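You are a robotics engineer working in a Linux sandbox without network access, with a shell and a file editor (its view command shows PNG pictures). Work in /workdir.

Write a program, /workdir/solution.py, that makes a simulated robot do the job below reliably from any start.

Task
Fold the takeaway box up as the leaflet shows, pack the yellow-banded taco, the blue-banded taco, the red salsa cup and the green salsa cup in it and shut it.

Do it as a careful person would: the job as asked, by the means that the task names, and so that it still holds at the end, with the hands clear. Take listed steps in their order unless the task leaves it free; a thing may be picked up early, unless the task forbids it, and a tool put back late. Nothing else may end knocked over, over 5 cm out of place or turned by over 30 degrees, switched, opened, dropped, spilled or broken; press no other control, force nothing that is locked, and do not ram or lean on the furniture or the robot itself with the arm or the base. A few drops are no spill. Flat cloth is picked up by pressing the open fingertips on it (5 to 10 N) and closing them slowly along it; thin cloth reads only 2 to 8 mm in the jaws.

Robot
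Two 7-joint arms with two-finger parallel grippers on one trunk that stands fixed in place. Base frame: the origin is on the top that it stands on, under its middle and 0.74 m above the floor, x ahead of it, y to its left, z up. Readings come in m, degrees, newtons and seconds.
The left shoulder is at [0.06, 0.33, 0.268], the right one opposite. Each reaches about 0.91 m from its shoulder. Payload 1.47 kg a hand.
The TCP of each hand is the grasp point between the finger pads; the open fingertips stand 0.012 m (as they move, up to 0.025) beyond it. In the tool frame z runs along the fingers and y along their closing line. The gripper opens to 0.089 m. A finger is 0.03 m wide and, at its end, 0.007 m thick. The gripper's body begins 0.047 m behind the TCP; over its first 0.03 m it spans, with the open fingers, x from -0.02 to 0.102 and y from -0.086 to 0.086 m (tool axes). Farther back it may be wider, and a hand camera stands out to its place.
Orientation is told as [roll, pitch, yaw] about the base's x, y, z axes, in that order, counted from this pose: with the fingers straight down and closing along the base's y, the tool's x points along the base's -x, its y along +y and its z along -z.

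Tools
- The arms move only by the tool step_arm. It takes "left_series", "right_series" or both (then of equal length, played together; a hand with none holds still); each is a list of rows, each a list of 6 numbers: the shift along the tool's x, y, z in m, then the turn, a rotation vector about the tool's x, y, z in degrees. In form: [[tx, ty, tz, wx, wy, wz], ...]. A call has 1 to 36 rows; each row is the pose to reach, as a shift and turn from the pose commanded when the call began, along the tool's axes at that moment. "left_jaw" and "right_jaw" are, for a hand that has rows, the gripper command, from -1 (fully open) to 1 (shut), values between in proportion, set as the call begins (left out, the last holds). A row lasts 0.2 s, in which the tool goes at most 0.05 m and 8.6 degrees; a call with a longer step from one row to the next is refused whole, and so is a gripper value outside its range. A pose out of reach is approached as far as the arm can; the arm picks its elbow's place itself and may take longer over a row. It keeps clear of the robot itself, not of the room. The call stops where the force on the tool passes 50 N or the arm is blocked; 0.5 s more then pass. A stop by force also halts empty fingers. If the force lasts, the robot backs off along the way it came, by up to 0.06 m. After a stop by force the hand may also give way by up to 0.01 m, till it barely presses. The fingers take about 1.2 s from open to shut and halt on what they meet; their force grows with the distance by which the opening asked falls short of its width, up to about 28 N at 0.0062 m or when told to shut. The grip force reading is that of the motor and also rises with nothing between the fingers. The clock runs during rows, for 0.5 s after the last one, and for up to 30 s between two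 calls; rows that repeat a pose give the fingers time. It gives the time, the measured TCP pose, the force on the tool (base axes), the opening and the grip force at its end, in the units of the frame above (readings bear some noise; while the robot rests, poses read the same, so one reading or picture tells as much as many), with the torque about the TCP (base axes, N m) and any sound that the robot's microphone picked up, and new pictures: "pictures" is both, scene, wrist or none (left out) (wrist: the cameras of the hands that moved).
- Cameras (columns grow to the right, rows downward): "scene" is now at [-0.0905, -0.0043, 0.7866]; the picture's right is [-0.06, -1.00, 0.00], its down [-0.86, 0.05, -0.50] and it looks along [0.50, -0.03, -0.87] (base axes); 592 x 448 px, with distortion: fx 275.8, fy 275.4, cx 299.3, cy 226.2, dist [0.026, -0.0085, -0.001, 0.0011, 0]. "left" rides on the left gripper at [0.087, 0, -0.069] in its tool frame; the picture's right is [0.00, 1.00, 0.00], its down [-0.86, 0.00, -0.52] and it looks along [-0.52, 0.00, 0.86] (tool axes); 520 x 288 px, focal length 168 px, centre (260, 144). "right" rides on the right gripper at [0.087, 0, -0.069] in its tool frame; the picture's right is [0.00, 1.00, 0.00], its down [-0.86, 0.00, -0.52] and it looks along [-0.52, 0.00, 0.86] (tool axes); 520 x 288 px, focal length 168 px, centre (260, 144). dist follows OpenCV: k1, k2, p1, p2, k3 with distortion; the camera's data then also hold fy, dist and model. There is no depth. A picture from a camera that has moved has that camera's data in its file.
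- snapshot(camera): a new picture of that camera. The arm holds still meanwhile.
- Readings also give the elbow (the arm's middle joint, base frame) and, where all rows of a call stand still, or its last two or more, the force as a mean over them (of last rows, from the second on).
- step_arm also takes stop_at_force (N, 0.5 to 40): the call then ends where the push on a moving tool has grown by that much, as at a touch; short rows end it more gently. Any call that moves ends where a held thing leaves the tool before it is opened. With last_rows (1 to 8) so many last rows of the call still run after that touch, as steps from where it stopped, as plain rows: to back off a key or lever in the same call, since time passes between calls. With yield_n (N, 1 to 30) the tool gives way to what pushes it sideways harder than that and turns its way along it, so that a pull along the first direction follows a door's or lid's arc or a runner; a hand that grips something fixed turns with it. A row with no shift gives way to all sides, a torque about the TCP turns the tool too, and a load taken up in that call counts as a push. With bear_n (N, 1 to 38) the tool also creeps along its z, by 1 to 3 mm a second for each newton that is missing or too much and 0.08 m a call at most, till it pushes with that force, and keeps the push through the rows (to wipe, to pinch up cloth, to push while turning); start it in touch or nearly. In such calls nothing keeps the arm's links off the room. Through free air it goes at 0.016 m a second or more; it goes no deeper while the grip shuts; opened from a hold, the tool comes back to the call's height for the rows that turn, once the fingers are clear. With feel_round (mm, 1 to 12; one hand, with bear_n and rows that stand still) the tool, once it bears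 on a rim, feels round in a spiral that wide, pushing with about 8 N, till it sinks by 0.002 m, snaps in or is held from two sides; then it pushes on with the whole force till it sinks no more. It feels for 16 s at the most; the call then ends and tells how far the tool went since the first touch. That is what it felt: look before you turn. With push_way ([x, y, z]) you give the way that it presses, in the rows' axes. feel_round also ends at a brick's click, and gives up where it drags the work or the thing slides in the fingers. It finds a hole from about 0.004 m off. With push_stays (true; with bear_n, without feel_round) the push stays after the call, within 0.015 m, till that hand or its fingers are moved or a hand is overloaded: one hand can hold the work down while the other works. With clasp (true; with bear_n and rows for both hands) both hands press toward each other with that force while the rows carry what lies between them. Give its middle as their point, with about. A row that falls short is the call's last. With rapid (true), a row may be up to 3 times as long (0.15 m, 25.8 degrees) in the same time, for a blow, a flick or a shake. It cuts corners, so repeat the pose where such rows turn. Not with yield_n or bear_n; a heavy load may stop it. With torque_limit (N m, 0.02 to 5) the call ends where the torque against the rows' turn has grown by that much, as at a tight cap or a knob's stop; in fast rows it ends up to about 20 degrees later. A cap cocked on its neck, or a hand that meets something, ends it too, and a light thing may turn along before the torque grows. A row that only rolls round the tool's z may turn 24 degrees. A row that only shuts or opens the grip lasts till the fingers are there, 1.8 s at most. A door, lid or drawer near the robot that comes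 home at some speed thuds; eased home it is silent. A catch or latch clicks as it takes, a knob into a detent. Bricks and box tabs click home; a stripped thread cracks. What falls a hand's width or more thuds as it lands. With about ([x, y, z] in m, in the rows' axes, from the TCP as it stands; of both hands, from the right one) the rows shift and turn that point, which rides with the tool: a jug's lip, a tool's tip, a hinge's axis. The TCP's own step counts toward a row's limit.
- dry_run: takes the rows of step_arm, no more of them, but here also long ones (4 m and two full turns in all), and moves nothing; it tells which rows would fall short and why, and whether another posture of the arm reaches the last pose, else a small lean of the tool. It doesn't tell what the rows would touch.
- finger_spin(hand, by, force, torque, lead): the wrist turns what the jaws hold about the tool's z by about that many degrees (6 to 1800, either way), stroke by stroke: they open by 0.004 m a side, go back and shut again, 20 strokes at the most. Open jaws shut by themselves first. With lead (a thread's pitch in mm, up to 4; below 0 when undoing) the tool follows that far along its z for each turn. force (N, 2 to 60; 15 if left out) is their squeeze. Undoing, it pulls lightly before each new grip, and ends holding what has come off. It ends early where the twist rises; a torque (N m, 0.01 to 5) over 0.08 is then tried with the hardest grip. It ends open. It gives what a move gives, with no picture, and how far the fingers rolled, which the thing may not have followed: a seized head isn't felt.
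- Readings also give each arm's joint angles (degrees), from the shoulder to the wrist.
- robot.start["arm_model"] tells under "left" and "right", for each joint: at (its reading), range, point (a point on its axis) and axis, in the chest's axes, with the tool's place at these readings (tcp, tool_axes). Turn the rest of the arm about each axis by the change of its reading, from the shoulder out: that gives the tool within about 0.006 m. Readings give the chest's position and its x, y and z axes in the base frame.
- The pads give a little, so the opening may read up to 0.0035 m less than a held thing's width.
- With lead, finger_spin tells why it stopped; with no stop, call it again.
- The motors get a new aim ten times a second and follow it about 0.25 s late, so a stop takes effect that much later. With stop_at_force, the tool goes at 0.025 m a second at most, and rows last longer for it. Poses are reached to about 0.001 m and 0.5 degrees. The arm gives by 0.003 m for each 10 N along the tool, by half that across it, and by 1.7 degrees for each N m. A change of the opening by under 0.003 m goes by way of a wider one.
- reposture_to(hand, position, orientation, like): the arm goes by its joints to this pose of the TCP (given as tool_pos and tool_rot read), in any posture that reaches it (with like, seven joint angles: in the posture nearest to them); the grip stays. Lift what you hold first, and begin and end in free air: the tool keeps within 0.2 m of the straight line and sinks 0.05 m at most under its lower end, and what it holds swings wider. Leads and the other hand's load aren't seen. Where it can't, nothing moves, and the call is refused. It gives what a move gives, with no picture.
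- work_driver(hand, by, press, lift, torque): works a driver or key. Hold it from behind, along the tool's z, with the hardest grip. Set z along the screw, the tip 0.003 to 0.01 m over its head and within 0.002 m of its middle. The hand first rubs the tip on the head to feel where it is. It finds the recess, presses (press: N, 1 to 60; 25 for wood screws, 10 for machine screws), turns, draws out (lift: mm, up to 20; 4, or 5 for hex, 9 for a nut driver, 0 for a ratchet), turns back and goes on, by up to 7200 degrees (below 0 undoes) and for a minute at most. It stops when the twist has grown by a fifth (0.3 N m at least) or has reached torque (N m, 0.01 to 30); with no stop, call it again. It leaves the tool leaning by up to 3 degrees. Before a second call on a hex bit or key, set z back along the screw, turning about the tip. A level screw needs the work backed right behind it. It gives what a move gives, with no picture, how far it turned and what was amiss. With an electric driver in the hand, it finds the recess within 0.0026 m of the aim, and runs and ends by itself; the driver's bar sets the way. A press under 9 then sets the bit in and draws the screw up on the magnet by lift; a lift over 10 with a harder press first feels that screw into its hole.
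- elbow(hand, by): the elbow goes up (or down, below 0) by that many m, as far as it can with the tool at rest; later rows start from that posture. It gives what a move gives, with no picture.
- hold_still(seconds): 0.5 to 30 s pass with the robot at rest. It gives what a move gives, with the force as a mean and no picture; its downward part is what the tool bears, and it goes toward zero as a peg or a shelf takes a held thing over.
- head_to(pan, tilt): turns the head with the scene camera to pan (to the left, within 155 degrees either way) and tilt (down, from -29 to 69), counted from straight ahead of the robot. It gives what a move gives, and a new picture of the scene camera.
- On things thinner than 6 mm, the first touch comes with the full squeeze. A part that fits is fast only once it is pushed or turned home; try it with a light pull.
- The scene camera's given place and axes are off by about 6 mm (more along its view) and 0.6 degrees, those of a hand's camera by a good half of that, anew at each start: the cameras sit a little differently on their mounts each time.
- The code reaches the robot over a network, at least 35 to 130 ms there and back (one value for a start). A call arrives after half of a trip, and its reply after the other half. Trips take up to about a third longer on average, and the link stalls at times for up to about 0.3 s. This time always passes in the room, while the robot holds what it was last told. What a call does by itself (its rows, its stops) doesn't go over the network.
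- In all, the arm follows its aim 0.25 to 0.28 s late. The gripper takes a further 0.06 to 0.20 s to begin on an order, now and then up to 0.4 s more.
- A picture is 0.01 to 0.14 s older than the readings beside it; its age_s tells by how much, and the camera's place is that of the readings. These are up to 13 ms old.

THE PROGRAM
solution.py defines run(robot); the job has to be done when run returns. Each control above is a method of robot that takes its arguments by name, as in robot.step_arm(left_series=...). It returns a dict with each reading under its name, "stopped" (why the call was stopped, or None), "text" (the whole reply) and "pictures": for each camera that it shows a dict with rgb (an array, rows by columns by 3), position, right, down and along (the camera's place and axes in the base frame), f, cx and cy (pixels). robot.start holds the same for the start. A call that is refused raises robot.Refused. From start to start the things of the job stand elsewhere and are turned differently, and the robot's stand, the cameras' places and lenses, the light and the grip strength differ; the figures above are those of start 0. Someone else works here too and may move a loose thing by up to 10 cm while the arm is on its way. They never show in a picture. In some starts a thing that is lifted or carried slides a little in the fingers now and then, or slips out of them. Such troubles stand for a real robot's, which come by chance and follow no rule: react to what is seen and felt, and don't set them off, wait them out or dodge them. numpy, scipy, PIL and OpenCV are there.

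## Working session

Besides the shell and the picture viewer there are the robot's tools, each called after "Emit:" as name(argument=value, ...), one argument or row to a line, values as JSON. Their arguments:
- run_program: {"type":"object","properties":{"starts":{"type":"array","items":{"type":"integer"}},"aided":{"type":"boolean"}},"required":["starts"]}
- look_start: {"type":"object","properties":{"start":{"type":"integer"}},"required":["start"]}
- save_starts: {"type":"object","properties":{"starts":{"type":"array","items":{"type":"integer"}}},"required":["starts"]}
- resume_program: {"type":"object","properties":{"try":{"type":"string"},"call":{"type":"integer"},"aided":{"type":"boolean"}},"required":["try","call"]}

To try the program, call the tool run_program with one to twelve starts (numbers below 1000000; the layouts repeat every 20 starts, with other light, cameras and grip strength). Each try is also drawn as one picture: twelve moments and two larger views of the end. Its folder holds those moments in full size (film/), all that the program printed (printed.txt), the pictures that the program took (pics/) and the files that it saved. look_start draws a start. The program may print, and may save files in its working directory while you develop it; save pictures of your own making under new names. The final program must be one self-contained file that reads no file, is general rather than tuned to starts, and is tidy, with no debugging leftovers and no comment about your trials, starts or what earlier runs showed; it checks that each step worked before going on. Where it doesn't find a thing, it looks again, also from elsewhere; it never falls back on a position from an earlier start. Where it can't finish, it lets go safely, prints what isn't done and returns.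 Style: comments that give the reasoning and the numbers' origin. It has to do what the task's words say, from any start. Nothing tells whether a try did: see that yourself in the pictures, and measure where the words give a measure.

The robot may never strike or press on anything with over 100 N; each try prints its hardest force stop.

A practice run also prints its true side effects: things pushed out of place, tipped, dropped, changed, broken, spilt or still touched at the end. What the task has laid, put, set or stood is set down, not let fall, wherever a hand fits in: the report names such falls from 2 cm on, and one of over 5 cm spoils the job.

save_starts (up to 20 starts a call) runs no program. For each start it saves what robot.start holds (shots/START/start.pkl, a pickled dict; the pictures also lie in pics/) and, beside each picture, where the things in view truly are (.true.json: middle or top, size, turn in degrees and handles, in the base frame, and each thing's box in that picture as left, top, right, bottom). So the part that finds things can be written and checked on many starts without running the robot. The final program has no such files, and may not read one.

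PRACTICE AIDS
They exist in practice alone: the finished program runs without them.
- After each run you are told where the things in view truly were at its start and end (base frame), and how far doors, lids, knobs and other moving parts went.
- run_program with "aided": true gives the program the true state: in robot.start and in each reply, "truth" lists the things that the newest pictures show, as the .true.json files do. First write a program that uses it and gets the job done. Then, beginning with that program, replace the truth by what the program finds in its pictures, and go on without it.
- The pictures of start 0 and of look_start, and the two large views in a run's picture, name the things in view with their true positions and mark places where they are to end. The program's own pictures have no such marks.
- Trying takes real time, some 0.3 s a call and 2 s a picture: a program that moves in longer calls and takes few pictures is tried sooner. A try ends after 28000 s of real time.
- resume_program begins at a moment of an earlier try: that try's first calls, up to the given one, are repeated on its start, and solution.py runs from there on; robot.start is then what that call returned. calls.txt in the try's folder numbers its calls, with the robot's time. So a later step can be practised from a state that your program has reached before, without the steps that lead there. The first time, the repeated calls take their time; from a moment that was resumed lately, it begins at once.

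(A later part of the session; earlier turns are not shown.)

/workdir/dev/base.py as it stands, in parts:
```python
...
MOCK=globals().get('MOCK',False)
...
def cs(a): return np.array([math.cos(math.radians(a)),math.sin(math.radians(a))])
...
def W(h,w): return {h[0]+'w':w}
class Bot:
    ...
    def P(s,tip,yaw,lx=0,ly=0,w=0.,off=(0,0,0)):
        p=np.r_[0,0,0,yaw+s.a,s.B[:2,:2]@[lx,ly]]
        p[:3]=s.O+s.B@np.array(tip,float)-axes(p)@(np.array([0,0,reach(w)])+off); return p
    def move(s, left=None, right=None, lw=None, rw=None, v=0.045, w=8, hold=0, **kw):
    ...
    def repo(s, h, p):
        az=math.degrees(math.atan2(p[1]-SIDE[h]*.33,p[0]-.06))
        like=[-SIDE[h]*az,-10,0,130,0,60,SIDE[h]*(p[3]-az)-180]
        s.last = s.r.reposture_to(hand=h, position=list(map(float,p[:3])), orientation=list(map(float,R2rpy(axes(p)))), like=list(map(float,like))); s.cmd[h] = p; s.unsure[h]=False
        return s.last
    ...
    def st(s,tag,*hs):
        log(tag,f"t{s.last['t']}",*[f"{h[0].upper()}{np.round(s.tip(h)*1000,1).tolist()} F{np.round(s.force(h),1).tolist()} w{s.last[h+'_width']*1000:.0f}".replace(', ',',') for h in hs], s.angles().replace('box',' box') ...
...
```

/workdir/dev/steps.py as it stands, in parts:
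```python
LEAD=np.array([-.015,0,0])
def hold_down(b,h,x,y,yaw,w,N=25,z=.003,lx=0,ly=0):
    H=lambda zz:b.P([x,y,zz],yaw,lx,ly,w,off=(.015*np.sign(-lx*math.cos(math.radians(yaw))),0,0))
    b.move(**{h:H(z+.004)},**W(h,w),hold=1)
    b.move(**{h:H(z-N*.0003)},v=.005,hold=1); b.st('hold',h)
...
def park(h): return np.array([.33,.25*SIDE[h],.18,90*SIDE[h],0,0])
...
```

```bash
cd /workdir; cat $(ls -d runs/* | tail -1)/log.txt
```

```text
frame [0.252, 0.03, 0.0] -36.9282
room 0.0245 0.1099
hold t11.4 L[-20.6,-29.6,6.1] F[-7.6,6.3,34.2] w89 
down t13.6 R[142.9,-29.9,1.3] F[0.1,1.0,0.0] w0 
push t15.2 L[-20.5,-29.8,6.1] F[-6.5,5.6,35.7] w89 R[136.7,-30.2,2.0] F[16.5,0.3,0.1] w0 
stroke1 t17.2 L[-20.7,-29.9,6.0] F[-6.9,5.0,35.0] w89 R[131.5,-30.0,24.8] F[15.4,-2.0,1.9] w0 FW=24 box=[(0.252,0.029,0.002,53.0,0)]
rel t19.0 R[144.3,-30.1,5.5] F[-0.2,-0.4,0.5] w0 FW=6 box=[(0.252,0.029,0.002,53.0,0)]
push t21.8 L[-20.6,-30.0,6.0] F[-6.1,5.1,34.2] w89 R[136.4,-30.5,1.9] F[12.0,-1.3,1.0] w0 
stroke2 t24.4 L[-20.6,-30.0,6.0] F[-7.4,5.1,34.0] w89 R[122.4,-30.5,33.8] F[7.3,-0.9,1.5] w0 FW=42 box=[(0.252,0.029,0.002,53.0,0)]
stroke2 t26.4 L[-20.6,-30.0,6.0] F[-7.2,4.9,33.7] w89 R[80.9,-29.2,45.7] F[3.5,0.4,1.5] w0 FW=89 box=[(0.252,0.029,0.002,53.0,0)]
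over t29.2 L[-20.6,-30.1,6.0] F[-6.1,3.8,34.2] w89 R[37.4,-28.8,21.3] F[7.1,-5.4,18.8] w0 FW=149 FE-=-35 FE+=-35 box=[(0.252,0.029,0.002,53.0,0)]
rel t31.6 L[-20.6,-30.1,6.0] F[-6.4,4.3,33.8] w89 R[124.9,-29.9,79.7] F[0.2,0.6,-1.0] w0 FW=76 FE-=-17 box=[(0.252,0.029,0.002,53.0,0)]
frame [0.252, 0.029, 0.0] -36.9282
pinch t42.9 R[64.4,-35.5,28.7] F[-0.5,-0.4,1.4] w3 
moved t47.1 R[65.9,-36.0,30.0] F[0.3,-0.1,-0.2] w3 
up t50.5 R[63.6,-34.4,150.3] F[-0.1,0.7,0.0] w40 FW=76 FE-=-17 FE+=-17 box=[(0.372,0.0,0.002,90.0,0)]
```

```bash
cd /workdir; cat >> dev/steps.py <<'E'
def back_wall(b,h):
    s=SIDE[h]; k=OTHER[h]; go=lambda p,**kw:b.move(**{h:p},**kw)
    r0=.165; Y=.114*s
    Q=lambda x,z,dy=0,lx=0:b.P([x,Y+dy*s,z],180*s,lx,off=LEAD)
    def edge(a,pre,below):
        c,sn=cs(a); return (-.064-r0*c-.0015*sn+pre-.0017,.0015+r0*sn-.0015*c-below,-.37*pre)
    Q=lambda x,z,dy=0,lx=0:b.P([x,Y+dy*s,z],180*s,lx,off=-LEAD)
    b.move(**{k:b.P([0,.01*s,.1],-180*s,14,w=.089),h:b.P([-.25,Y,.06],180*s)},**W(k,.089),**W(h,0))
    hold_down(b,k,.02,.01*s,-180*s,.089,N=25,lx=14)
    go(Q(-.24,.006),hold=1); go(Q(-.24,0),v=.003,hold=1); b.st('down',h)
    go(Q(*edge(0,.006,0)),v=.004,hold=1); b.st('push',k,h)
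    go([Q(*edge(a,.006,-.0005)) for a in np.arange(2.5,26,2.5)],hold=1,pictures='both'); b.st('stroke1',k,h)
    go([Q(-.235,.06),Q(-.24,.006)],v=.02,hold=1,pictures='both'); b.st('rel',h)
    go([Q(*edge(a,.003,np.interp(a,[3,10,40,80],[.006,.008,.008,.018]))) for a in np.r_[3:40:3,40:91:6]],hold=1,pictures='both'); b.st('stroke2',k,h)
    go([Q(*edge(a,0,.018)) for a in range(80,34,-11)],hold=1,pictures='both'); b.st('rel',h)
    b.move(**{k:[b.P([0,.01*s,.1],-180*s,14,w=.089),b.P([0,-.19*s,.1],-270*s,0,-15*s,w=.089)]})
    hold_flap(b,k)
    def face(a,r=.145):
        c,sn=cs(a); return (-.064-r*c-.0015*sn,.0015+r*sn-.0015*c)
    go([Q(*edge(a,.002,.018)) for a in range(40,90,6)]+[Q(*face(a)) for a in range(92,147,6)],hold=2,pictures='both'); b.st('over',k,h)
    go([Q(*face(a)) for a in range(135,74,-12)]+[Q(-.13,.15,.04)],hold=2,pictures='both'); b.st('rel',k,h)
def hold_flap(b,k):
    s=SIDE[k]; H=lambda z:b.P([-.008,.185*s,z],270*s,0,15*s,.089,off=(.015,0,0))
    b.move(**{k:H(.007)},**W(k,.089),hold=1); b.move(**{k:H(-.003)},v=.005,hold=1); b.st('hold',k)
def ear(b,h,f,wall,top):
    s=SIDE[h]; go=lambda p,**kw:b.move(**{h:p},**kw)
    c,sn=cs(wall); u=np.array([f*c,0,sn]); n=np.array([-f*sn,0,c]); y=np.array([0,s,0.])
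    def at(a,r=.035,d=.04,up=0):
        ca,sa=cs(a); p=np.array([f*.064,s*.095,.0015+up])+r*u+d*(ca*y+sa*n)+.006*(sa*y-ca*n)
        ly=np.interp(a,[40,110],[30,0]) if f<0 else 10; lx=np.interp(a,[40,110],[0,15]) if f<0 else 0
        return b.P(p,270*s,lx,ly*s,off=(-.015,0,0))
    return at
def fold_ear(b,h,f,wall,top):
    at=ear(b,h,f,wall,top); go=lambda p,**kw:b.move(**{h:p},**kw)
    go([at(-45,d=.06,up=.06),at(-45)],**W(h,0))
    go([at(a) for a in np.linspace(-30,top,14)],hold=2,pictures='wrist'); b.st('ear',h)
    go([at(a) for a in np.linspace(top,55,6)]+[at(55,d=.06,up=.06)],hold=1,pictures='wrist'); b.st('rel',h)
E
cat > dev/e1.py <<'E'
def run(robot):
    b=Bot(robot); b.O=np.array([.372,0,0]); b.a=0
    if MOCK: b.repo('left',park('left')); b.repo('right',b.P([.065,-.035,.15],-90))
    b.move(right=b.P([-.1,-.15,.15],-140))
    back_wall(b,'right')
    b.move(right=b.P([-.12,-.2,.12],-270,0,-30))
    fold_ear(b,'right',-1,76,140)
    fold_ear(b,'right',1,76,165)
E
cat dev/base.py dev/steps.py dev/e1.py > solution.py; python dev/mock.py 9 solution.py -l
```

```text
9 calls 25 time 62 back_wall:170/jl=7 back_wall:171/jl=7 back_wall:172/jl=4 back_wall:173/jl=4 back_wall:174/jl=5 back_wall:175/jl=4 back_wall:176/jl=5 run:205/jl=4 fold_ear:197/jl=2
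```

```bash
cd /workdir; python - <<'E'
s=open('dev/steps.py').read()
s=s.replace("""    Q=lambda x,z,dy=0,lx=0:b.P([x,Y+dy*s,z],180*s,lx,off=LEAD)
    def edge(a,pre,below):
        c,sn=cs(a); return (-.064""","""    def edge(a,pre,below):
        c,sn=cs(a); return (-.064""")
s=s.replace("Q=lambda x,z,dy=0,lx=0:b.P([x,Y+dy*s,z],180*s,lx,off=-LEAD)","Q=lambda x,z,dy=0:b.P([x,Y+dy*s,z],180*s,0,-s*np.interp(x,[-.19,-.1],[6,0]),off=-LEAD)")
s=s.replace("lx=np.interp(a,[40,110],[0,15]) if f<0 else 0","lx=18 if f<0 else 0")
s=s.replace("h:b.P([-.25,Y,.06],180*s)}","h:Q(-.24,.06)}")
open('dev/steps.py','w').write(s)
E
sed -i 's/b.P(\[-.12,-.2,.12\],-270,0,-30)/b.P([-.1,-.19,.12],-270,18,-25)/' dev/e1.py
cat dev/base.py dev/steps.py dev/e1.py > solution.py; python dev/mock.py 9 solution.py -l
```

```text
9 calls 25 time 61
```

Emit:
resume_program(
  try="019_start9",
  call=23,
  aided=true,
)

```text
start 9: the program ran to its end; ended at 106 s after 23 calls; force stops 2, the hardest at 59 N; side effects: order box front is still touched; picture: runs/020_start9/film.png
truly, at the start (base frame, m): takeaway box middle [0.252, 0.03, 0.002], turned 53.0 degrees; yellow-banded taco middle [0.269, -0.341, 0.014], turned 116.0 degrees; takeaway box inside top [0.248, 0.032, 0.003], turned 53.0 degrees; blue-banded taco middle [0.076, -0.187, 0.014], turned 151.0 degrees; red salsa cup middle [0.239, 0.415, 0.015], turned 137.0 degrees; green salsa cup middle [0.327, 0.348, 0.015], turned 154.0 degrees; takeaway box front wall middle [0.326, -0.026, 0.002], turned to 0.0 degrees (shut 90.0, open 0.0); takeaway box right front ear middle [0.399, 0.074, 0.002], turned to -0.0 degrees (shut 90.0, open 0.0); takeaway box right inner wall middle [0.367, 0.183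, 0.002], turned to 0.0 degrees (shut 90.0, open 0.0); takeaway box left front ear middle [0.251, -0.124, 0.002], turned to -0.0 degrees (shut 90.0, open 0.0); takeaway box right wall top middle [0.348, 0.158, 0.002], turned to 0.0 degrees (shut 90.0, open 0.0); takeaway box right outer wall middle [0.328, 0.132, 0.002], turned to 0.0 degrees (shut 90.0, open 0.0); takeaway box right back ear middle [0.252, 0.184, 0.002], turned to 0.0 degrees (shut 90.0, open 0.0); takeaway box right lid wing middle [0.168, 0.228, 0.002], turned to 0.0 degrees (shut 90.0, open 0.0); takeaway box left outer wall middle [0.175, -0.072, 0.002], turned to 0.0 degrees (shut 90.0, open 0.0); takeaway box left wall top middle [0.156, -0.098, 0.002], turned to 0.0 degrees (shut 90.0, open 0.0)
truly, at the end (base frame, m): takeaway box middle [0.445, -0.168, 0.052], turned -89.0 degrees; yellow-banded taco middle [0.269, -0.35, 0.014], turned 116.0 degrees; takeaway box inside top [0.449, -0.169, 0.05], turned -89.0 degrees; blue-banded taco middle [0.076, -0.187, 0.013], turned 152.0 degrees; red salsa cup middle [0.239, 0.415, 0.015], turned 137.0 degrees; green salsa cup middle [0.327, 0.348, 0.015], turned 154.0 degrees; takeaway box front wall middle [0.4, -0.152, 0.125], turned to 44.8 degrees (shut 90.0, open 0.0); takeaway box right front ear middle [0.392, -0.272, 0.151], turned to -18.0 degrees (shut 90.0, open 0.0); takeaway box left front ear middle [0.382, -0.037, 0.098], turned to -35.2 degrees (shut 90.0, open 0.0); takeaway box right outer wall middle [0.447, -0.293, 0.081], turned to 1.7 degrees (shut 90.0, open 0.0); takeaway box left outer wall middle [0.444, -0.044, 0.025], turned to 2.7 degrees (shut 90.0, open 0.0); takeaway box left inner wall middle [0.433, 0.012, 0.001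], turned to -23.2 degrees (shut 90.0, open 0.0); takeaway box right wall top middle [0.448, -0.324, 0.089], turned to 1.0 degrees (shut 90.0, open 0.0); takeaway box back wall middle [0.508, -0.183, -0.015], turned to -4.8 degrees (shut 90.0, open 0.0); takeaway box right inner wall middle [0.45, -0.355, 0.097], turned to 1.1 degrees (shut 90.0, open 0.0); takeaway box left back ear middle [0.518, -0.065, -0.03], turned to 34.1 degrees (shut 90.0, open 0.0)
truly, parts that move: takeaway box front wall turns from 90 (shut) to 0 (open) degrees: 0 at the start, 0 to 149.4 on the way, 44.8 at the end; takeaway box right front ear turns from 90 (shut) to 0 (open) degrees: -0 at the start, -34.9 to -0 on the way, -18 at the end; takeaway box right inner wall turns from 90 (shut) to 0 (open) degrees: 0 at the start, -14.6 to 1.2 on the way, 1.1 at the end; takeaway box left front ear turns from 90 (shut) to 0 (open) degrees: -0 at the start, -84.8 to -0 on the way, -35.2 at the end; takeaway box right wall top turns from 90 (shut) to 0 (open) degrees: 0 at the start, -14.4 to 1.9 on the way, 1 at the end; takeaway box right outer wall turns from 90 (shut) to 0 (open) degrees: 0 at the start, -109.7 to 33.3 on the way, 1.7 at the end; takeaway box right back ear turns from 90 (shut) to 0 (open) degrees: 0 at the start, -1.2 to 1.4 on the way, -1.1 at the end; takeaway box right lid wing turns from 90 (shut) to 0 (open) degrees: 0 at the start, -3.7 to 0.3 on the way, -3.7 at the end
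```

```bash
cd /workdir; cat $(ls -d runs/* | tail -1)/log.txt
```

```text
hold t54.6 L[8.5,-13.4,4.7] F[-2.5,-1.6,13.2] w90 
   !! ['stopped in row 3 (right hand): the force on the tool passed its limit at 59 N (the readings are from after the stop); the commanded pose is now the measured one']
down t59.5 R[-253.2,-94.7,13.5] F[-2.5,16.7,26.1] w4 
push t61.3 L[11.3,-10.9,4.4] F[4.0,-0.2,2.6] w89 R[-243.2,-106.0,8.5] F[-12.1,13.4,37.6] w3 
stroke1 t64.0 L[14.0,-13.9,9.7] F[3.5,-3.2,10.4] w90 R[-230.7,-125.0,64.2] F[-7.3,-1.8,-3.7] w3 BW=1 FW=89 FE-=-37 OW-=-18 WT-=1 BE+=1 FE+=-17 OW+=-16 WT+=-2 box=[(0.173,-0.062,0.046,3.0,10)]
rel t65.9 R[-254.1,-110.6,8.7] F[1.6,1.2,1.7] w3 BW=-2 FW=96 BE-=69 FE-=-37 WT-=1 BE+=1 FE+=-17 WT+=1 box=[(0.154,-0.048,0.003,-2.0,1)]
stroke2 t71.1 L[23.9,0.3,4.8] F[23.6,15.6,1.7] w89 R[-95.9,-120.1,142.6] F[-23.6,-15.6,2.8] w11 BW=-1 FW=89 FE-=-37 OW-=-20 WT-=-1 BE+=1 FE+=-17 OW+=-110 box=[(0.287,-0.05,0.131,18.0,4)]
rel t72.9 R[-209.2,-101.7,85.2] F[-1.7,-0.1,9.3] w3 FW=107 FE-=-37 IW-=-63 OW-=23 WT-=-36 BE+=-1 IW+=-15 OW+=-44 WT+=-14 box=[(0.198,-0.042,0.097,-3.0,15)]
hold t79.1 L[-3.4,173.1,4.1] F[3.6,5.8,0.1] w89 
over t83.9 L[-1.4,171.7,3.8] F[7.1,2.4,0.4] w89 R[35.1,-115.5,83.1] F[-6.7,-1.3,0.4] w22 BW=2 FW=98 FE-=-37 IW-=-48 OW-=-3 WT-=-16 BE+=-1 FE+=-17 OW+=-48 box=[(0.393,-0.048,0.087,36.0,9)]
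rel t86.5 L[-3.9,170.5,3.5] F[3.4,-1.4,1.5] w89 R[-146.1,-140.8,151.2] F[-2.6,1.0,-0.7] w5 BW=2 FW=90 BE-=35 FE-=-37 IW-=-48 OW-=-3 WT-=-16 FE+=-17 OW+=-49 TF=1 box=[(0.249,-0.076,0.143,2.0,2)]
   !! ['stopped in row 12 (right hand): the force on the tool passed its limit at 58 N (the readings are from after the stop); the commanded pose is now the measured one']
ear t95.3 R[-45.1,-79.9,46.1] F[0.5,-0.4,0.6] w3 BW=-5 FW=104 BE-=34 FE-=-37 IW-=-6 OW-=25 WT-=-4 FE+=-18 OW+=2 WT+=1 box=[(0.389,-0.083,0.036,-82.0,20)]
rel t97.7 R[-29.6,-148.5,100.8] F[0.5,0.3,0.3] w3 BW=-5 FW=58 FE-=-37 IW-=-17 OW-=9 WT-=-9 FE+=-18 IW+=1 OW+=2 WT+=1 box=[(0.381,-0.152,0.044,-87.0,50)]
ear t103.3 R[56.3,-73.8,36.0] F[0.1,0.6,-0.4] w3 BW=-5 FW=45 FE-=-35 IW-=-23 OW-=2 WT-=-11 FE+=-18 IW+=1 OW+=2 WT+=1 box=[(0.474,-0.092,-0.015,-90.0,46)]
rel t105.7 R[27.9,-149.8,103.7] F[0.4,-0.1,-0.9] w3 BW=-5 FW=45 FE-=-35 IW-=-23 OW-=3 WT-=-11 FE+=-18 IW+=1 OW+=2 WT+=1 box=[(0.445,-0.169,0.052,-89.0,47)]
```

```bash
cd /workdir; tail -3 runs/019_start9/calls.txt
```

```text
23 47.1 s step_arm
24 49.1 s step_arm
25 50.5 s step_arm
```

Emit:
resume_program(
  try="019_start9",
  call=25,
  aided=true,
)

```text
start 9: the program ran to its end; ended at 106 s after 23 calls; force stops 0; side effects: order box right inner is still touched; picture: runs/021_start9/film.png
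truly, at the start (base frame, m): takeaway box middle [0.252, 0.03, 0.002], turned 53.0 degrees; yellow-banded taco middle [0.269, -0.341, 0.014], turned 116.0 degrees; takeaway box inside top [0.248, 0.032, 0.003], turned 53.0 degrees; blue-banded taco middle [0.076, -0.187, 0.014], turned 151.0 degrees; red salsa cup middle [0.239, 0.415, 0.015], turned 137.0 degrees; green salsa cup middle [0.327, 0.348, 0.015], turned 154.0 degrees; takeaway box front wall middle [0.326, -0.026, 0.002], turned to 0.0 degrees (shut 90.0, open 0.0); takeaway box right front ear middle [0.399, 0.074, 0.002], turned to -0.0 degrees (shut 90.0, open 0.0); takeaway box right inner wall middle [0.367, 0.183, 0.002], turned to 0.0 degrees (shut 90.0, open 0.0); takeaway box left front ear middle [0.251, -0.124, 0.002], turned to -0.0 degrees (shut 90.0, open 0.0); takeaway box right wall top middle [0.348, 0.158, 0.002], turned to 0.0 degrees (shut 90.0, open 0.0); takeaway box right outer wall middle [0.328, 0.132, 0.002], turned to 0.0 degrees (shut 90.0, open 0.0); takeaway box right back ear middle [0.252, 0.184, 0.002], turned to 0.0 degrees (shut 90.0, open 0.0); takeaway box right lid wing middle [0.168, 0.228, 0.002], turned to 0.0 degrees (shut 90.0, open 0.0); takeaway box left outer wall middle [0.175, -0.072, 0.002], turned to 0.0 degrees (shut 90.0, open 0.0); takeaway box left wall top middle [0.156, -0.098, 0.002], turned to 0.0 degrees (shut 90.0, open 0.0)
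truly, at the end (base frame, m): takeaway box middle [0.374, -0.001, 0.002], turned 90.0 degrees; yellow-banded taco middle [0.269, -0.341, 0.014], turned 116.0 degrees; takeaway box inside top [0.37, -0.001, 0.003], turned 90.0 degrees; blue-banded taco middle [0.076, -0.187, 0.014], turned 151.0 degrees; red salsa cup middle [0.239, 0.415, 0.015], turned 137.0 degrees; green salsa cup middle [0.327, 0.348, 0.015], turned 154.0 degrees; takeaway box right wall top middle [0.373, 0.159, 0.002], turned to -0.5 degrees (shut 90.0, open 0.0); takeaway box right inner wall middle [0.373, 0.191, 0.001], turned to 0.6 degrees (shut 90.0, open 0.0); takeaway box right outer wall middle [0.373, 0.126, 0.002], turned to -0.0 degrees (shut 90.0, open 0.0); takeaway box right back ear middle [0.282, 0.122, 0.002], turned to 0.4 degrees (shut 90.0, open 0.0); takeaway box right front ear middle [0.457, 0.121, 0.023], turned to -17.3 degrees (shut 90.0, open 0.0); takeaway box left front ear middle [0.424, -0.099, 0.038], turned to 82.6 degrees (shut 90.0, open 0.0); takeaway box left wall top middle [0.374, -0.161, 0.002], turned to -0.0 degrees (shut 90.0, open 0.0); takeaway box left outer wall middle [0.374, -0.129, 0.002], turned to 0.1 degrees (shut 90.0, open 0.0); takeaway box left inner wall middle [0.374, -0.193, 0.002], turned to -0.0 degrees (shut 90.0, open 0.0); takeaway box left back ear middle [0.282, -0.125, 0.002], turned to 0.1 degrees (shut 90.0, open 0.0)
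truly, parts that move: takeaway box front wall turns from 90 (shut) to 0 (open) degrees: 0 at the start, 0 to 89.3 on the way, 66 at the end; takeaway box right front ear turns from 90 (shut) to 0 (open) degrees: -0 at the start, -17.3 to -0 on the way, -17.3 at the end; takeaway box right inner wall turns from 90 (shut) to 0 (open) degrees: 0 at the start, 0 to 0.6 on the way, 0.6 at the end; takeaway box left front ear turns from 90 (shut) to 0 (open) degrees: -0 at the start, -17.3 to 157.5 on the way, 82.6 at the end; takeaway box right wall top turns from 90 (shut) to 0 (open) degrees: 0 at the start, -0.5 to 0 on the way, -0.5 at the end; takeaway box right outer wall turns from 90 (shut) to 0 (open) degrees: 0 at the start, 0 to 0.1 on the way, -0 at the end; takeaway box right back ear turns from 90 (shut) to 0 (open) degrees: 0 at the start, 0 to 0.4 on the way, 0.4 at the end; takeaway box right lid wing turns from 90 (shut) to 0 (open) degrees: 0 at the start, 0 to 0 on the way, 0 at the end
```

```bash
cd /workdir; d=$(ls -d runs/* | tail -1); cat $d/log.txt; tail -1 $d/calls.txt
```

```text
hold t57.8 L[9.5,-10.4,5.8] F[-4.7,4.1,19.2] w89 
down t60.4 R[-252.6,-113.0,2.2] F[-0.1,-0.1,0.8] w0 
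push t62.0 L[9.8,-10.6,5.8] F[-4.0,3.0,17.7] w89 R[-237.9,-109.8,3.1] F[-3.5,-1.5,5.2] w0 
stroke1 t64.8 L[9.9,-10.7,5.8] F[-5.0,3.4,18.7] w89 R[-222.2,-110.7,72.3] F[0.2,-0.5,-0.2] w0 FW=76 FE-=-17 FE+=-17 box=[(0.373,-0.001,0.002,90.0,0)]
rel t66.6 R[-252.8,-112.2,7.8] F[-0.5,-0.3,-0.5] w0 FW=76 FE-=-17 FE+=-17 box=[(0.373,-0.001,0.002,90.0,0)]
stroke2 t71.8 L[10.2,-10.8,5.9] F[-3.4,3.4,16.5] w89 R[-83.4,-111.9,150.4] F[0.0,-0.4,-0.7] w0 FW=76 FE+=-17 box=[(0.374,-0.001,0.002,90.0,0)]
rel t73.6 R[-213.1,-113.1,81.7] F[-0.7,0.5,-0.3] w0 FW=76 FE-=-17 FE+=-17 box=[(0.374,-0.001,0.002,90.0,0)]
hold t79.8 L[-5.7,172.0,6.1] F[-4.8,3.0,20.1] w89 
over t84.6 L[-5.6,171.9,6.1] F[-3.5,3.6,20.8] w89 R[42.4,-114.0,84.0] F[-0.2,-0.2,0.1] w0 FW=76 FE-=-17 FE+=-17 box=[(0.374,-0.001,0.002,90.0,0)]
rel t87.2 L[-5.5,171.8,6.2] F[-4.4,1.4,19.0] w89 R[-143.7,-153.6,152.2] F[0.3,0.0,1.5] w0 FW=76 FE+=-17 box=[(0.374,-0.001,0.002,90.0,0)]
ear t95.4 R[-42.0,-82.5,43.8] F[0.2,-0.7,-0.3] w0 FE-=-17 FE+=-17 box=[(0.374,-0.001,0.002,90.0,0)]
rel t97.8 R[-27.6,-148.1,101.1] F[0.4,-0.8,0.4] w0 FE-=-17 FE+=-17 box=[(0.374,-0.001,0.002,90.0,0)]
ear t103.4 R[59.1,-72.8,37.9] F[-0.6,-0.3,0.8] w0 FW=66 FE-=158 FE+=-17 IW+=1 box=[(0.374,-0.001,0.002,90.0,0)]
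rel t105.8 R[30.6,-148.7,103.6] F[0.5,-0.1,0.5] w0 FE-=83 FE+=-17 IW+=1 box=[(0.374,-0.001,0.002,90.0,0)]
48 105.8 s step_arm
```

```bash
cd /workdir; python - <<'E'
s=open('dev/steps.py').read()
s=s.replace("go(Q(-.24,.006),hold=1); go(Q(-.24,0),v=.003,hold=1); b.st('down',h)","go(Q(-.24,.004),hold=2); b.st('hover',h); b.unsure[h]=True; go(Q(-.238,-.001),v=.003,hold=1); b.st('down',h)")
s=s.replace("go(Q(*edge(0,.006,0)),v=.004,hold=1); b.st('push',k,h)","go(Q(*edge(0,.006,.001)),v=.004,hold=1); b.st('push',k,h)")
s=s.replace("edge(a,.006,-.0005)) for a in np.arange(2.5,26,2.5)]","edge(a,.006,0)) for a in np.arange(2.5,26,2.5)]")
open('dev/steps.py','w').write(s)
E
cat dev/base.py dev/steps.py dev/e1.py > solution.py
```

```text
(no output)
```

Emit:
resume_program(
  try="019_start9",
  call=25,
  aided=true,
)

```text
start 9: the program ran to its end; ended at 106 s after 23 calls; force stops 0; side effects: order box right inner is still touched; picture: runs/022_start9/film.png
truly, at the start (base frame, m): takeaway box middle [0.252, 0.03, 0.002], turned 53.0 degrees; yellow-banded taco middle [0.269, -0.341, 0.014], turned 116.0 degrees; takeaway box inside top [0.248, 0.032, 0.003], turned 53.0 degrees; blue-banded taco middle [0.076, -0.187, 0.014], turned 151.0 degrees; red salsa cup middle [0.239, 0.415, 0.015], turned 137.0 degrees; green salsa cup middle [0.327, 0.348, 0.015], turned 154.0 degrees; takeaway box front wall middle [0.326, -0.026, 0.002], turned to 0.0 degrees (shut 90.0, open 0.0); takeaway box right front ear middle [0.399, 0.074, 0.002], turned to -0.0 degrees (shut 90.0, open 0.0); takeaway box right inner wall middle [0.367, 0.183, 0.002], turned to 0.0 degrees (shut 90.0, open 0.0); takeaway box left front ear middle [0.251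, -0.124, 0.002], turned to -0.0 degrees (shut 90.0, open 0.0); takeaway box right wall top middle [0.348, 0.158, 0.002], turned to 0.0 degrees (shut 90.0, open 0.0); takeaway box right outer wall middle [0.328, 0.132, 0.002], turned to 0.0 degrees (shut 90.0, open 0.0); takeaway box right back ear middle [0.252, 0.184, 0.002], turned to 0.0 degrees (shut 90.0, open 0.0); takeaway box right lid wing middle [0.168, 0.228, 0.002], turned to 0.0 degrees (shut 90.0, open 0.0); takeaway box left outer wall middle [0.175, -0.072, 0.002], turned to 0.0 degrees (shut 90.0, open 0.0); takeaway box left wall top middle [0.156, -0.098, 0.002], turned to 0.0 degrees (shut 90.0, open 0.0)
truly, at the end (base frame, m): takeaway box middle [0.376, 0.0, 0.002], turned 90.0 degrees; yellow-banded taco middle [0.269, -0.341, 0.014], turned 116.0 degrees; takeaway box inside top [0.372, 0.0, 0.003], turned 90.0 degrees; blue-banded taco middle [0.076, -0.187, 0.014], turned 151.0 degrees; red salsa cup middle [0.239, 0.415, 0.015], turned 137.0 degrees; green salsa cup middle [0.327, 0.348, 0.015], turned 154.0 degrees; takeaway box right wall top middle [0.375, 0.16, 0.002], turned to -0.5 degrees (shut 90.0, open 0.0); takeaway box right inner wall middle [0.375, 0.191, 0.001], turned to 0.6 degrees (shut 90.0, open 0.0); takeaway box right outer wall middle [0.375, 0.127, 0.002], turned to -0.0 degrees (shut 90.0, open 0.0); takeaway box right back ear middle [0.284, 0.122, 0.002], turned to 0.3 degrees (shut 90.0, open 0.0); takeaway box right front ear middle [0.458, 0.123, 0.024], turned to -17.2 degrees (shut 90.0, open 0.0); takeaway box left front ear middle [0.426, -0.1, 0.038], turned to 80.4 degrees (shut 90.0, open 0.0); takeaway box left wall top middle [0.378, -0.16, 0.002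], turned to -0.0 degrees (shut 90.0, open 0.0); takeaway box left outer wall middle [0.377, -0.128, 0.002], turned to 0.3 degrees (shut 90.0, open 0.0); takeaway box left inner wall middle [0.378, -0.192, 0.002], turned to -0.0 degrees (shut 90.0, open 0.0); takeaway box left back ear middle [0.286, -0.124, 0.002], turned to 0.3 degrees (shut 90.0, open 0.0)
truly, parts that move: takeaway box front wall turns from 90 (shut) to 0 (open) degrees: 0 at the start, 0 to 89.3 on the way, 68.1 at the end; takeaway box right front ear turns from 90 (shut) to 0 (open) degrees: -0 at the start, -17.3 to -0 on the way, -17.2 at the end; takeaway box right inner wall turns from 90 (shut) to 0 (open) degrees: 0 at the start, 0 to 0.8 on the way, 0.6 at the end; takeaway box left front ear turns from 90 (shut) to 0 (open) degrees: -0 at the start, -17.3 to 153.8 on the way, 80.4 at the end; takeaway box right wall top turns from 90 (shut) to 0 (open) degrees: 0 at the start, -0.5 to 0 on the way, -0.5 at the end; takeaway box right outer wall turns from 90 (shut) to 0 (open) degrees: 0 at the start, -0.8 to 0.1 on the way, -0 at the end; takeaway box right back ear turns from 90 (shut) to 0 (open) degrees: 0 at the start, 0 to 0.3 on the way, 0.3 at the end; takeaway box right lid wing turns from 90 (shut) to 0 (open) degrees: 0 at the start, 0 to 0 on the way, 0 at the end
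```

```bash
cd /workdir; d=$(ls -d runs/* | tail -1); cat $d/log.txt; tail -1 $d/calls.txt
```

```text
hold t57.7 L[9.3,-10.2,6.0] F[-5.8,5.6,18.2] w89 
hover t59.5 R[-252.7,-113.1,5.9] F[0.4,0.0,0.5] w0 
down t60.9 R[-252.1,-114.0,0.7] F[-0.9,-1.5,8.6] w0 
push t62.5 L[13.2,-10.5,5.9] F[0.9,1.2,14.3] w90 R[-243.0,-112.4,0.7] F[-12.0,-4.1,11.1] w0 
stroke1 t65.2 L[14.0,-10.5,6.1] F[2.8,1.9,14.5] w90 R[-227.3,-113.9,68.0] F[-8.2,-3.4,0.8] w0 BW=10 FW=76 FE-=-17 LW-=7 L=11 FE+=-17 box=[(0.378,0.0,0.003,91.0,3)]
rel t67.1 R[-255.0,-112.8,5.9] F[0.3,0.0,-0.4] w0 FW=76 FE-=-17 LW-=1 FE+=-17 box=[(0.378,0.0,0.002,91.0,0)]
stroke2 t72.3 L[13.7,-10.6,5.8] F[2.0,2.3,14.8] w90 R[-85.2,-111.6,148.5] F[-0.6,-0.7,0.5] w0 FW=76 FE+=-17 box=[(0.378,0.0,0.002,91.0,0)]
rel t74.1 R[-216.2,-113.8,80.2] F[0.1,-0.4,0.1] w0 FW=76 FE-=-17 LW-=1 FE+=-17 box=[(0.378,0.0,0.002,91.0,0)]
hold t80.3 L[-5.9,171.7,6.4] F[-4.7,3.8,19.2] w89 
over t85.1 L[-5.8,171.6,6.4] F[-4.8,3.8,19.3] w89 R[40.5,-113.4,82.2] F[0.0,0.1,-0.4] w0 FW=76 FE-=-17 FE+=-17 box=[(0.377,0.0,0.002,91.0,0)]
rel t87.7 L[-5.7,171.6,6.4] F[-5.1,1.7,20.4] w89 R[-146.3,-154.2,150.3] F[0.4,0.1,0.7] w0 FW=76 LW-=1 FE+=-17 box=[(0.377,0.0,0.002,91.0,0)]
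ear t95.9 R[-44.8,-82.0,42.9] F[0.3,-0.4,0.4] w0 FE-=-17 FE+=-17 box=[(0.377,0.0,0.002,91.0,0)]
rel t98.3 R[-29.1,-148.1,99.4] F[-0.2,-0.3,0.8] w0 FE-=-17 FE+=-17 box=[(0.377,0.0,0.002,91.0,0)]
ear t103.8 R[56.3,-71.4,36.6] F[0.3,-0.4,0.4] w0 FW=68 FE-=154 FE+=-17 IW+=1 box=[(0.376,0.0,0.002,90.0,0)]
rel t106.2 R[27.7,-148.6,102.9] F[-0.2,-0.2,0.3] w0 FE-=80 FE+=-17 IW+=1 box=[(0.376,0.0,0.002,90.0,0)]
48 106.2 s step_arm
```

```bash
cd /workdir; python - <<'E'
s=open('dev/steps.py').read()
s=s.replace("hold_down(b,k,.02,.01*s,-180*s,.089,N=25,lx=14)","hold_down(b,k,-.008,.01*s,-180*s,.089,N=32,lx=14)")
s=s.replace("b.P([0,.01*s,.1],-180*s,14,w=.089)","b.P([-.02,.01*s,.1],-180*s,14,w=.089)")
a=s.index("    go(Q(-.24,.004),hold=2)"); e=s.index("    go([Q(*edge(a,0,.018)) for a in range(80")
s=s[:a]+"""    go(Q(-.24,.004),hold=2); b.st('hover',h); b.unsure[h]=True; go(Q(-.238,0),v=.003,hold=1); b.st('down',h)
    go(Q(*edge(0,.0045,0)),v=.004,hold=1); b.st('push',k,h)
    st=lambda a:Q(*edge(a,.0045,np.interp(a,[0,30,50,80],[0,.001,.006,.018])))
    go([st(a) for a in (2.5,5)],hold=2,pictures='both'); b.st('stroke',k,h)
    go([st(a) for a in np.arange(7.5,26,2.5)],hold=2,pictures='both'); b.st('stroke',k,h)
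    go([st(a) for a in np.arange(28,50,3)],hold=2,pictures='both'); b.st('stroke',k,h)
    go([st(a) for a in np.arange(55,91,5)],hold=2,pictures='both'); b.st('stroke',k,h)
"""+s[e:]
s=s.replace("b.move(**{k:H(-.003)},v=.005,hold=1)","b.move(**{k:H(-.005)},v=.005,hold=1)")
open('dev/steps.py','w').write(s)
E
cat dev/base.py dev/steps.py dev/e1.py > solution.py;python dev/mock.py 9 solution.py -l
```

```text
9 calls 26 time 61 back_wall:170/table=-7 back_wall:171/table=-7 back_wall:172/table=-7 back_wall:174/table=-7 back_wall:175/table=-7 back_wall:176/table=-7 back_wall:177/table=-7 back_wall:178/table=-7
```

Emit:
resume_program(
  try="019_start9",
  call=25,
  aided=true,
)

```text
start 9: the program ran to its end; ended at 106 s after 24 calls; force stops 0; side effects: order box right inner is still touched; picture: runs/023_start9/film.png
truly, at the start (base frame, m): takeaway box middle [0.252, 0.03, 0.002], turned 53.0 degrees; yellow-banded taco middle [0.269, -0.341, 0.014], turned 116.0 degrees; takeaway box inside top [0.248, 0.032, 0.003], turned 53.0 degrees; blue-banded taco middle [0.076, -0.187, 0.014], turned 151.0 degrees; red salsa cup middle [0.239, 0.415, 0.015], turned 137.0 degrees; green salsa cup middle [0.327, 0.348, 0.015], turned 154.0 degrees; takeaway box front wall middle [0.326, -0.026, 0.002], turned to 0.0 degrees (shut 90.0, open 0.0); takeaway box right front ear middle [0.399, 0.074, 0.002], turned to -0.0 degrees (shut 90.0, open 0.0); takeaway box right inner wall middle [0.367, 0.183, 0.002], turned to 0.0 degrees (shut 90.0, open 0.0); takeaway box left front ear middle [0.251, -0.124, 0.002], turned to -0.0 degrees (shut 90.0, open 0.0); takeaway box right wall top middle [0.348, 0.158, 0.002], turned to 0.0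 degrees (shut 90.0, open 0.0); takeaway box right outer wall middle [0.328, 0.132, 0.002], turned to 0.0 degrees (shut 90.0, open 0.0); takeaway box right back ear middle [0.252, 0.184, 0.002], turned to 0.0 degrees (shut 90.0, open 0.0); takeaway box right lid wing middle [0.168, 0.228, 0.002], turned to 0.0 degrees (shut 90.0, open 0.0); takeaway box left outer wall middle [0.175, -0.072, 0.002], turned to 0.0 degrees (shut 90.0, open 0.0); takeaway box left wall top middle [0.156, -0.098, 0.002], turned to 0.0 degrees (shut 90.0, open 0.0)
truly, at the end (base frame, m): takeaway box middle [0.375, 0.0, 0.002], turned 90.0 degrees; yellow-banded taco middle [0.269, -0.341, 0.014], turned 116.0 degrees; takeaway box inside top [0.371, 0.0, 0.003], turned 90.0 degrees; blue-banded taco middle [0.076, -0.187, 0.014], turned 151.0 degrees; red salsa cup middle [0.239, 0.415, 0.015], turned 137.0 degrees; green salsa cup middle [0.327, 0.348, 0.015], turned 154.0 degrees; takeaway box right wall top middle [0.374, 0.16, 0.001], turned to -0.7 degrees (shut 90.0, open 0.0); takeaway box right inner wall middle [0.374, 0.192, 0.001], turned to 0.7 degrees (shut 90.0, open 0.0); takeaway box right outer wall middle [0.374, 0.127, 0.002], turned to -0.0 degrees (shut 90.0, open 0.0); takeaway box right back ear middle [0.283, 0.123, 0.002], turned to 0.3 degrees (shut 90.0, open 0.0); takeaway box right front ear middle [0.457, 0.123, 0.023], turned to -17.3 degrees (shut 90.0, open 0.0); takeaway box left front ear middle [0.425, -0.099, 0.038], turned to 80.9 degrees (shut 90.0, open 0.0); takeaway box left wall top middle [0.376, -0.16, 0.002], turned to -0.0 degrees (shut 90.0, open 0.0); takeaway box left outer wall middle [0.376, -0.128, 0.002], turned to 0.1 degrees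 (shut 90.0, open 0.0); takeaway box left inner wall middle [0.376, -0.192, 0.002], turned to -0.0 degrees (shut 90.0, open 0.0); takeaway box left back ear middle [0.284, -0.124, 0.002], turned to 0.1 degrees (shut 90.0, open 0.0)
truly, parts that move: takeaway box front wall turns from 90 (shut) to 0 (open) degrees: 0 at the start, 0 to 89.3 on the way, 67.9 at the end; takeaway box right front ear turns from 90 (shut) to 0 (open) degrees: -0 at the start, -17.3 to -0 on the way, -17.3 at the end; takeaway box right inner wall turns from 90 (shut) to 0 (open) degrees: 0 at the start, 0 to 0.7 on the way, 0.7 at the end; takeaway box left front ear turns from 90 (shut) to 0 (open) degrees: -0 at the start, -17.3 to 155.3 on the way, 80.9 at the end; takeaway box right wall top turns from 90 (shut) to 0 (open) degrees: 0 at the start, -0.7 to 0 on the way, -0.7 at the end; takeaway box right outer wall turns from 90 (shut) to 0 (open) degrees: 0 at the start, 0 to 0.3 on the way, -0 at the end; takeaway box right back ear turns from 90 (shut) to 0 (open) degrees: 0 at the start, 0 to 0.3 on the way, 0.3 at the end; takeaway box right lid wing turns from 90 (shut) to 0 (open) degrees: 0 at the start, 0 to 0 on the way, 0 at the end
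```

```bash
cd /workdir; d=$(ls -d runs/* | tail -1); cat $d/log.txt; tail -1 $d/calls.txt
```

```text
hold t57.8 L[-18.9,-10.5,5.5] F[-7.1,5.7,24.8] w89 
hover t59.5 R[-252.5,-113.3,5.7] F[-0.2,-0.1,0.5] w0 
down t60.7 R[-252.3,-113.8,0.7] F[0.2,0.2,1.9] w0 
push t62.1 L[-15.9,-11.4,5.9] F[-2.8,2.1,21.0] w90 R[-243.8,-113.7,0.6] F[-6.9,-3.4,3.9] w0 
stroke t63.5 L[-15.6,-11.4,5.9] F[-0.5,2.7,20.2] w90 R[-242.7,-114.4,12.6] F[-3.7,-2.5,-1.1] w0 BW=3 FW=76 FE-=-17 LW-=2 L=2 FE+=-17 box=[(0.376,-0.001,0.002,90.0,0)]
stroke t66.1 L[-15.3,-11.3,5.9] F[-0.4,1.9,18.8] w90 R[-228.5,-113.6,67.1] F[-4.1,-2.6,0.2] w0 BW=14 FW=76 FE-=-17 LW-=6 L=12 FE+=-17 box=[(0.376,-0.001,0.002,90.0,0)]
stroke t68.7 L[-15.3,-11.4,5.8] F[0.0,1.5,18.9] w90 R[-184.7,-112.9,119.2] F[-0.8,-0.2,0.6] w0 BW=1 FW=76 L=-1 FE+=-17 box=[(0.376,-0.001,0.002,90.0,0)]
stroke t71.3 L[-15.2,-11.3,5.8] F[-0.7,2.4,19.5] w90 R[-76.6,-112.4,149.1] F[0.3,-0.4,-0.5] w0 BW=1 FW=76 L=-1 FE+=-17 box=[(0.376,-0.001,0.002,90.0,0)]
rel t73.1 R[-214.0,-113.1,77.5] F[0.6,0.7,0.7] w0 BW=1 FW=76 FE-=-17 L=-1 FE+=-17 box=[(0.376,-0.001,0.002,90.0,0)]
hold t79.5 L[-5.3,170.3,6.2] F[-6.9,0.4,25.3] w89 
over t84.3 L[-5.0,170.4,6.3] F[-7.3,0.2,25.5] w90 R[39.6,-114.1,82.3] F[-0.3,-0.2,-0.6] w0 FW=76 FE-=-17 FE+=-17 box=[(0.375,0.0,0.002,90.0,0)]
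rel t87.0 L[-4.9,170.4,6.3] F[-6.5,-1.1,25.1] w90 R[-145.6,-154.6,148.3] F[0.1,-0.2,0.1] w0 BW=1 FW=76 FE+=-17 IW+=1 box=[(0.375,0.0,0.002,90.0,0)]
ear t95.2 R[-43.4,-83.6,41.8] F[-0.2,0.5,-0.4] w0 BW=1 FE-=-17 FE+=-17 IW+=1 box=[(0.375,0.0,0.002,90.0,0)]
rel t97.6 R[-29.0,-148.6,100.1] F[1.0,-0.1,0.0] w0 FE-=-17 FE+=-17 IW+=1 WT+=-1 box=[(0.375,0.0,0.002,90.0,0)]
ear t103.2 R[56.8,-72.7,35.3] F[0.3,-0.7,1.1] w0 FW=68 FE-=155 FE+=-17 IW+=1 WT+=-1 box=[(0.375,0.0,0.002,90.0,0)]
rel t105.6 R[28.2,-151.0,101.5] F[0.4,-0.5,0.0] w0 FE-=81 FE+=-17 IW+=1 WT+=-1 box=[(0.375,0.0,0.002,90.0,0)]
49 105.6 s step_arm
```

```bash
cd /workdir; python - <<'E'
s=open('dev/steps.py').read()
a=s.index("    go(Q(*edge(0,.0045,0))"); e=s.index("    go([Q(*edge(a,0,.018)) for a in range(80")
s=s[:a]+"""    go(Q(*edge(0,.007,0)),v=.004,hold=1); b.st('push',k,h)
    go([Q(*edge(a,.007*cs(a)[0],.007*cs(a)[1])) for a in range(4,37,4)],hold=1,pictures='both'); b.st('stroke1',k,h)
    go([Q(-.225,.09),Q(-.24,.05),Q(-.24,.003)],v=.03,hold=1,pictures='both'); b.st('rel',h)
    st=lambda a:Q(*edge(a,.007,np.interp(a,[0,15,30,45,70],[0,0,.003,.010,.018])))
    go([st(a) for a in np.arange(0,41,4)],hold=1,pictures='both'); b.st('stroke2',k,h)
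    go([st(a) for a in np.arange(47,90,7)],hold=1,pictures='both'); b.st('stroke2',k,h)
"""+s[e:]
open('dev/steps.py','w').write(s)
E
cat dev/base.py dev/steps.py dev/e1.py > solution.py
```

```text
(no output)
```

Emit:
resume_program(
  try="019_start9",
  call=25,
  aided=true,
)

```text
start 9: the program ran to its end; ended at 107 s after 24 calls; force stops 0; side effects: order box right inner is still touched; picture: runs/024_start9/film.png
truly, at the start (base frame, m): takeaway box middle [0.252, 0.03, 0.002], turned 53.0 degrees; yellow-banded taco middle [0.269, -0.341, 0.014], turned 116.0 degrees; takeaway box inside top [0.248, 0.032, 0.003], turned 53.0 degrees; blue-banded taco middle [0.076, -0.187, 0.014], turned 151.0 degrees; red salsa cup middle [0.239, 0.415, 0.015], turned 137.0 degrees; green salsa cup middle [0.327, 0.348, 0.015], turned 154.0 degrees; takeaway box front wall middle [0.326, -0.026, 0.002], turned to 0.0 degrees (shut 90.0, open 0.0); takeaway box right front ear middle [0.399, 0.074, 0.002], turned to -0.0 degrees (shut 90.0, open 0.0); takeaway box right inner wall middle [0.367, 0.183, 0.002], turned to 0.0 degrees (shut 90.0, open 0.0); takeaway box left front ear middle [0.251, -0.124, 0.002], turned to -0.0 degrees (shut 90.0, open 0.0); takeaway box right wall top middle [0.348, 0.158, 0.002], turned to 0.0 degrees (shut 90.0, open 0.0); takeaway box right outer wall middle [0.328, 0.132, 0.002], turned to 0.0 degrees (shut 90.0, open 0.0); takeaway box right back ear middle [0.252, 0.184, 0.002], turned to 0.0 degrees (shut 90.0, open 0.0); takeaway box right lid wing middle [0.168, 0.228, 0.002], turned to 0.0 degrees (shut 90.0, open 0.0); takeaway box left outer wall middle [0.175, -0.072, 0.002], turned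 to 0.0 degrees (shut 90.0, open 0.0); takeaway box left wall top middle [0.156, -0.098, 0.002], turned to 0.0 degrees (shut 90.0, open 0.0)
truly, at the end (base frame, m): takeaway box middle [0.377, 0.0, 0.002], turned 91.0 degrees; yellow-banded taco middle [0.269, -0.341, 0.014], turned 116.0 degrees; takeaway box inside top [0.373, 0.0, 0.003], turned 91.0 degrees; blue-banded taco middle [0.076, -0.187, 0.014], turned 151.0 degrees; red salsa cup middle [0.239, 0.415, 0.015], turned 137.0 degrees; green salsa cup middle [0.327, 0.348, 0.015], turned 154.0 degrees; takeaway box right wall top middle [0.375, 0.16, 0.001], turned to -0.6 degrees (shut 90.0, open 0.0); takeaway box right inner wall middle [0.375, 0.191, 0.001], turned to 0.7 degrees (shut 90.0, open 0.0); takeaway box right outer wall middle [0.375, 0.127, 0.002], turned to -0.0 degrees (shut 90.0, open 0.0); takeaway box right back ear middle [0.284, 0.122, 0.006], turned to 0.2 degrees (shut 90.0, open 0.0); takeaway box right front ear middle [0.457, 0.123, 0.024], turned to -17.3 degrees (shut 90.0, open 0.0); takeaway box left front ear middle [0.426, -0.1, 0.038], turned to 79.9 degrees (shut 90.0, open 0.0); takeaway box left wall top middle [0.378, -0.16, 0.002], turned to -0.0 degrees (shut 90.0, open 0.0); takeaway box left outer wall middle [0.378, -0.128, 0.002], turned to 0.7 degrees (shut 90.0, open 0.0); takeaway box left inner wall middle [0.379, -0.192, 0.003], turned to -0.0 degrees (shut 90.0, open 0.0); takeaway box left back ear middle [0.287, -0.125, 0.007], turned to 1.0 degrees (shut 90.0, open 0.0)
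truly, parts that move: takeaway box front wall turns from 90 (shut) to 0 (open) degrees: 0 at the start, 0 to 89.3 on the way, 68.4 at the end; takeaway box right front ear turns from 90 (shut) to 0 (open) degrees: -0 at the start, -17.3 to -0 on the way, -17.3 at the end; takeaway box right inner wall turns from 90 (shut) to 0 (open) degrees: 0 at the start, 0 to 1.6 on the way, 0.7 at the end; takeaway box left front ear turns from 90 (shut) to 0 (open) degrees: -0 at the start, -17.3 to 152.7 on the way, 79.9 at the end; takeaway box right wall top turns from 90 (shut) to 0 (open) degrees: 0 at the start, -0.6 to 0.3 on the way, -0.6 at the end; takeaway box right outer wall turns from 90 (shut) to 0 (open) degrees: 0 at the start, -2.4 to 0.1 on the way, -0 at the end; takeaway box right back ear turns from 90 (shut) to 0 (open) degrees: 0 at the start, 0 to 0.2 on the way, 0.2 at the end; takeaway box right lid wing turns from 90 (shut) to 0 (open) degrees: 0 at the start, 0 to 0.8 on the way, 0.8 at the end
```

```bash
cd /workdir; d=$(ls -d runs/* | tail -1); cat $d/log.txt; tail -1 $d/calls.txt
```

```text
hold t57.8 L[-18.5,-10.4,5.9] F[-6.5,5.7,25.0] w90 
hover t59.5 R[-252.1,-113.2,6.4] F[1.3,0.7,-0.9] w0 
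down t60.9 R[-252.7,-113.7,0.6] F[-1.1,-0.2,3.4] w0 
push t62.5 L[-14.6,-11.1,5.5] F[-0.5,1.8,19.0] w90 R[-242.6,-112.4,0.6] F[-12.8,-4.8,9.3] w0 
stroke1 t65.1 L[-13.4,-11.0,5.6] F[1.6,1.8,18.8] w90 R[-212.0,-114.0,91.2] F[-6.2,-2.8,1.6] w0 BW=20 FW=76 FE-=-17 LW-=8 L=17 FE+=-17 box=[(0.378,-0.001,0.002,91.0,0)]
rel t67.1 R[-256.2,-114.0,2.0] F[-0.7,-0.2,0.4] w0 BW=3 FW=76 FE-=-17 L=2 box=[(0.378,-0.001,0.002,91.0,0)]
stroke2 t70.2 L[-13.1,-10.9,5.5] F[1.8,2.4,17.8] w90 R[-201.8,-113.0,98.1] F[-7.1,-4.3,3.0] w0 BW=23 FW=76 FE-=-17 LW-=6 L=23 FE+=-17 box=[(0.379,-0.001,0.002,91.0,0)]
stroke2 t72.3 L[-13.0,-10.9,5.5] F[1.2,2.7,18.6] w90 R[-76.6,-112.2,147.9] F[-0.2,-0.5,0.0] w0 BW=9 FW=76 LW-=22 L=14 FE+=-17 box=[(0.379,-0.001,0.002,91.0,0)]
rel t74.2 R[-214.7,-113.5,77.2] F[-0.2,0.5,-0.7] w0 BW=9 FW=76 FE-=-17 LW-=22 L=14 FE+=-17 box=[(0.379,-0.001,0.002,91.0,0)]
hold t80.5 L[-5.4,170.1,6.1] F[-7.2,-0.4,25.3] w89 
over t85.3 L[-5.1,170.1,6.1] F[-7.1,-0.4,24.8] w89 R[39.1,-113.9,82.3] F[-0.8,0.1,0.0] w0 FW=76 FE-=-17 FE+=-17 box=[(0.378,-0.001,0.002,91.0,0)]
rel t87.9 L[-5.0,170.1,6.4] F[-7.1,0.0,25.3] w90 R[-146.4,-155.3,148.0] F[-0.7,-0.6,0.0] w0 BW=10 FW=76 LW-=22 FE+=-17 LW+=1 box=[(0.378,-0.001,0.002,91.0,0)]
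ear t96.2 R[-44.0,-84.6,41.4] F[0.4,-0.2,0.8] w0 BW=10 FE+=-17 IW+=1 box=[(0.378,-0.001,0.002,91.0,0)]
rel t98.6 R[-29.7,-149.3,99.8] F[0.0,0.2,0.0] w0 FE-=-17 FE+=-17 IW+=1 box=[(0.378,-0.001,0.002,91.0,0)]
ear t104.2 R[56.4,-73.5,35.7] F[0.0,0.1,0.1] w0 FW=68 FE-=153 OW-=1 FE+=-17 IW+=1 WT+=-1 box=[(0.377,0.0,0.002,91.0,0)]
rel t106.6 R[27.4,-150.9,101.8] F[-0.1,0.9,-0.3] w0 BE-=1 FE-=80 OW-=1 FE+=-17 IW+=1 WT+=-1 box=[(0.377,0.0,0.002,91.0,0)]
49 106.6 s step_arm
```

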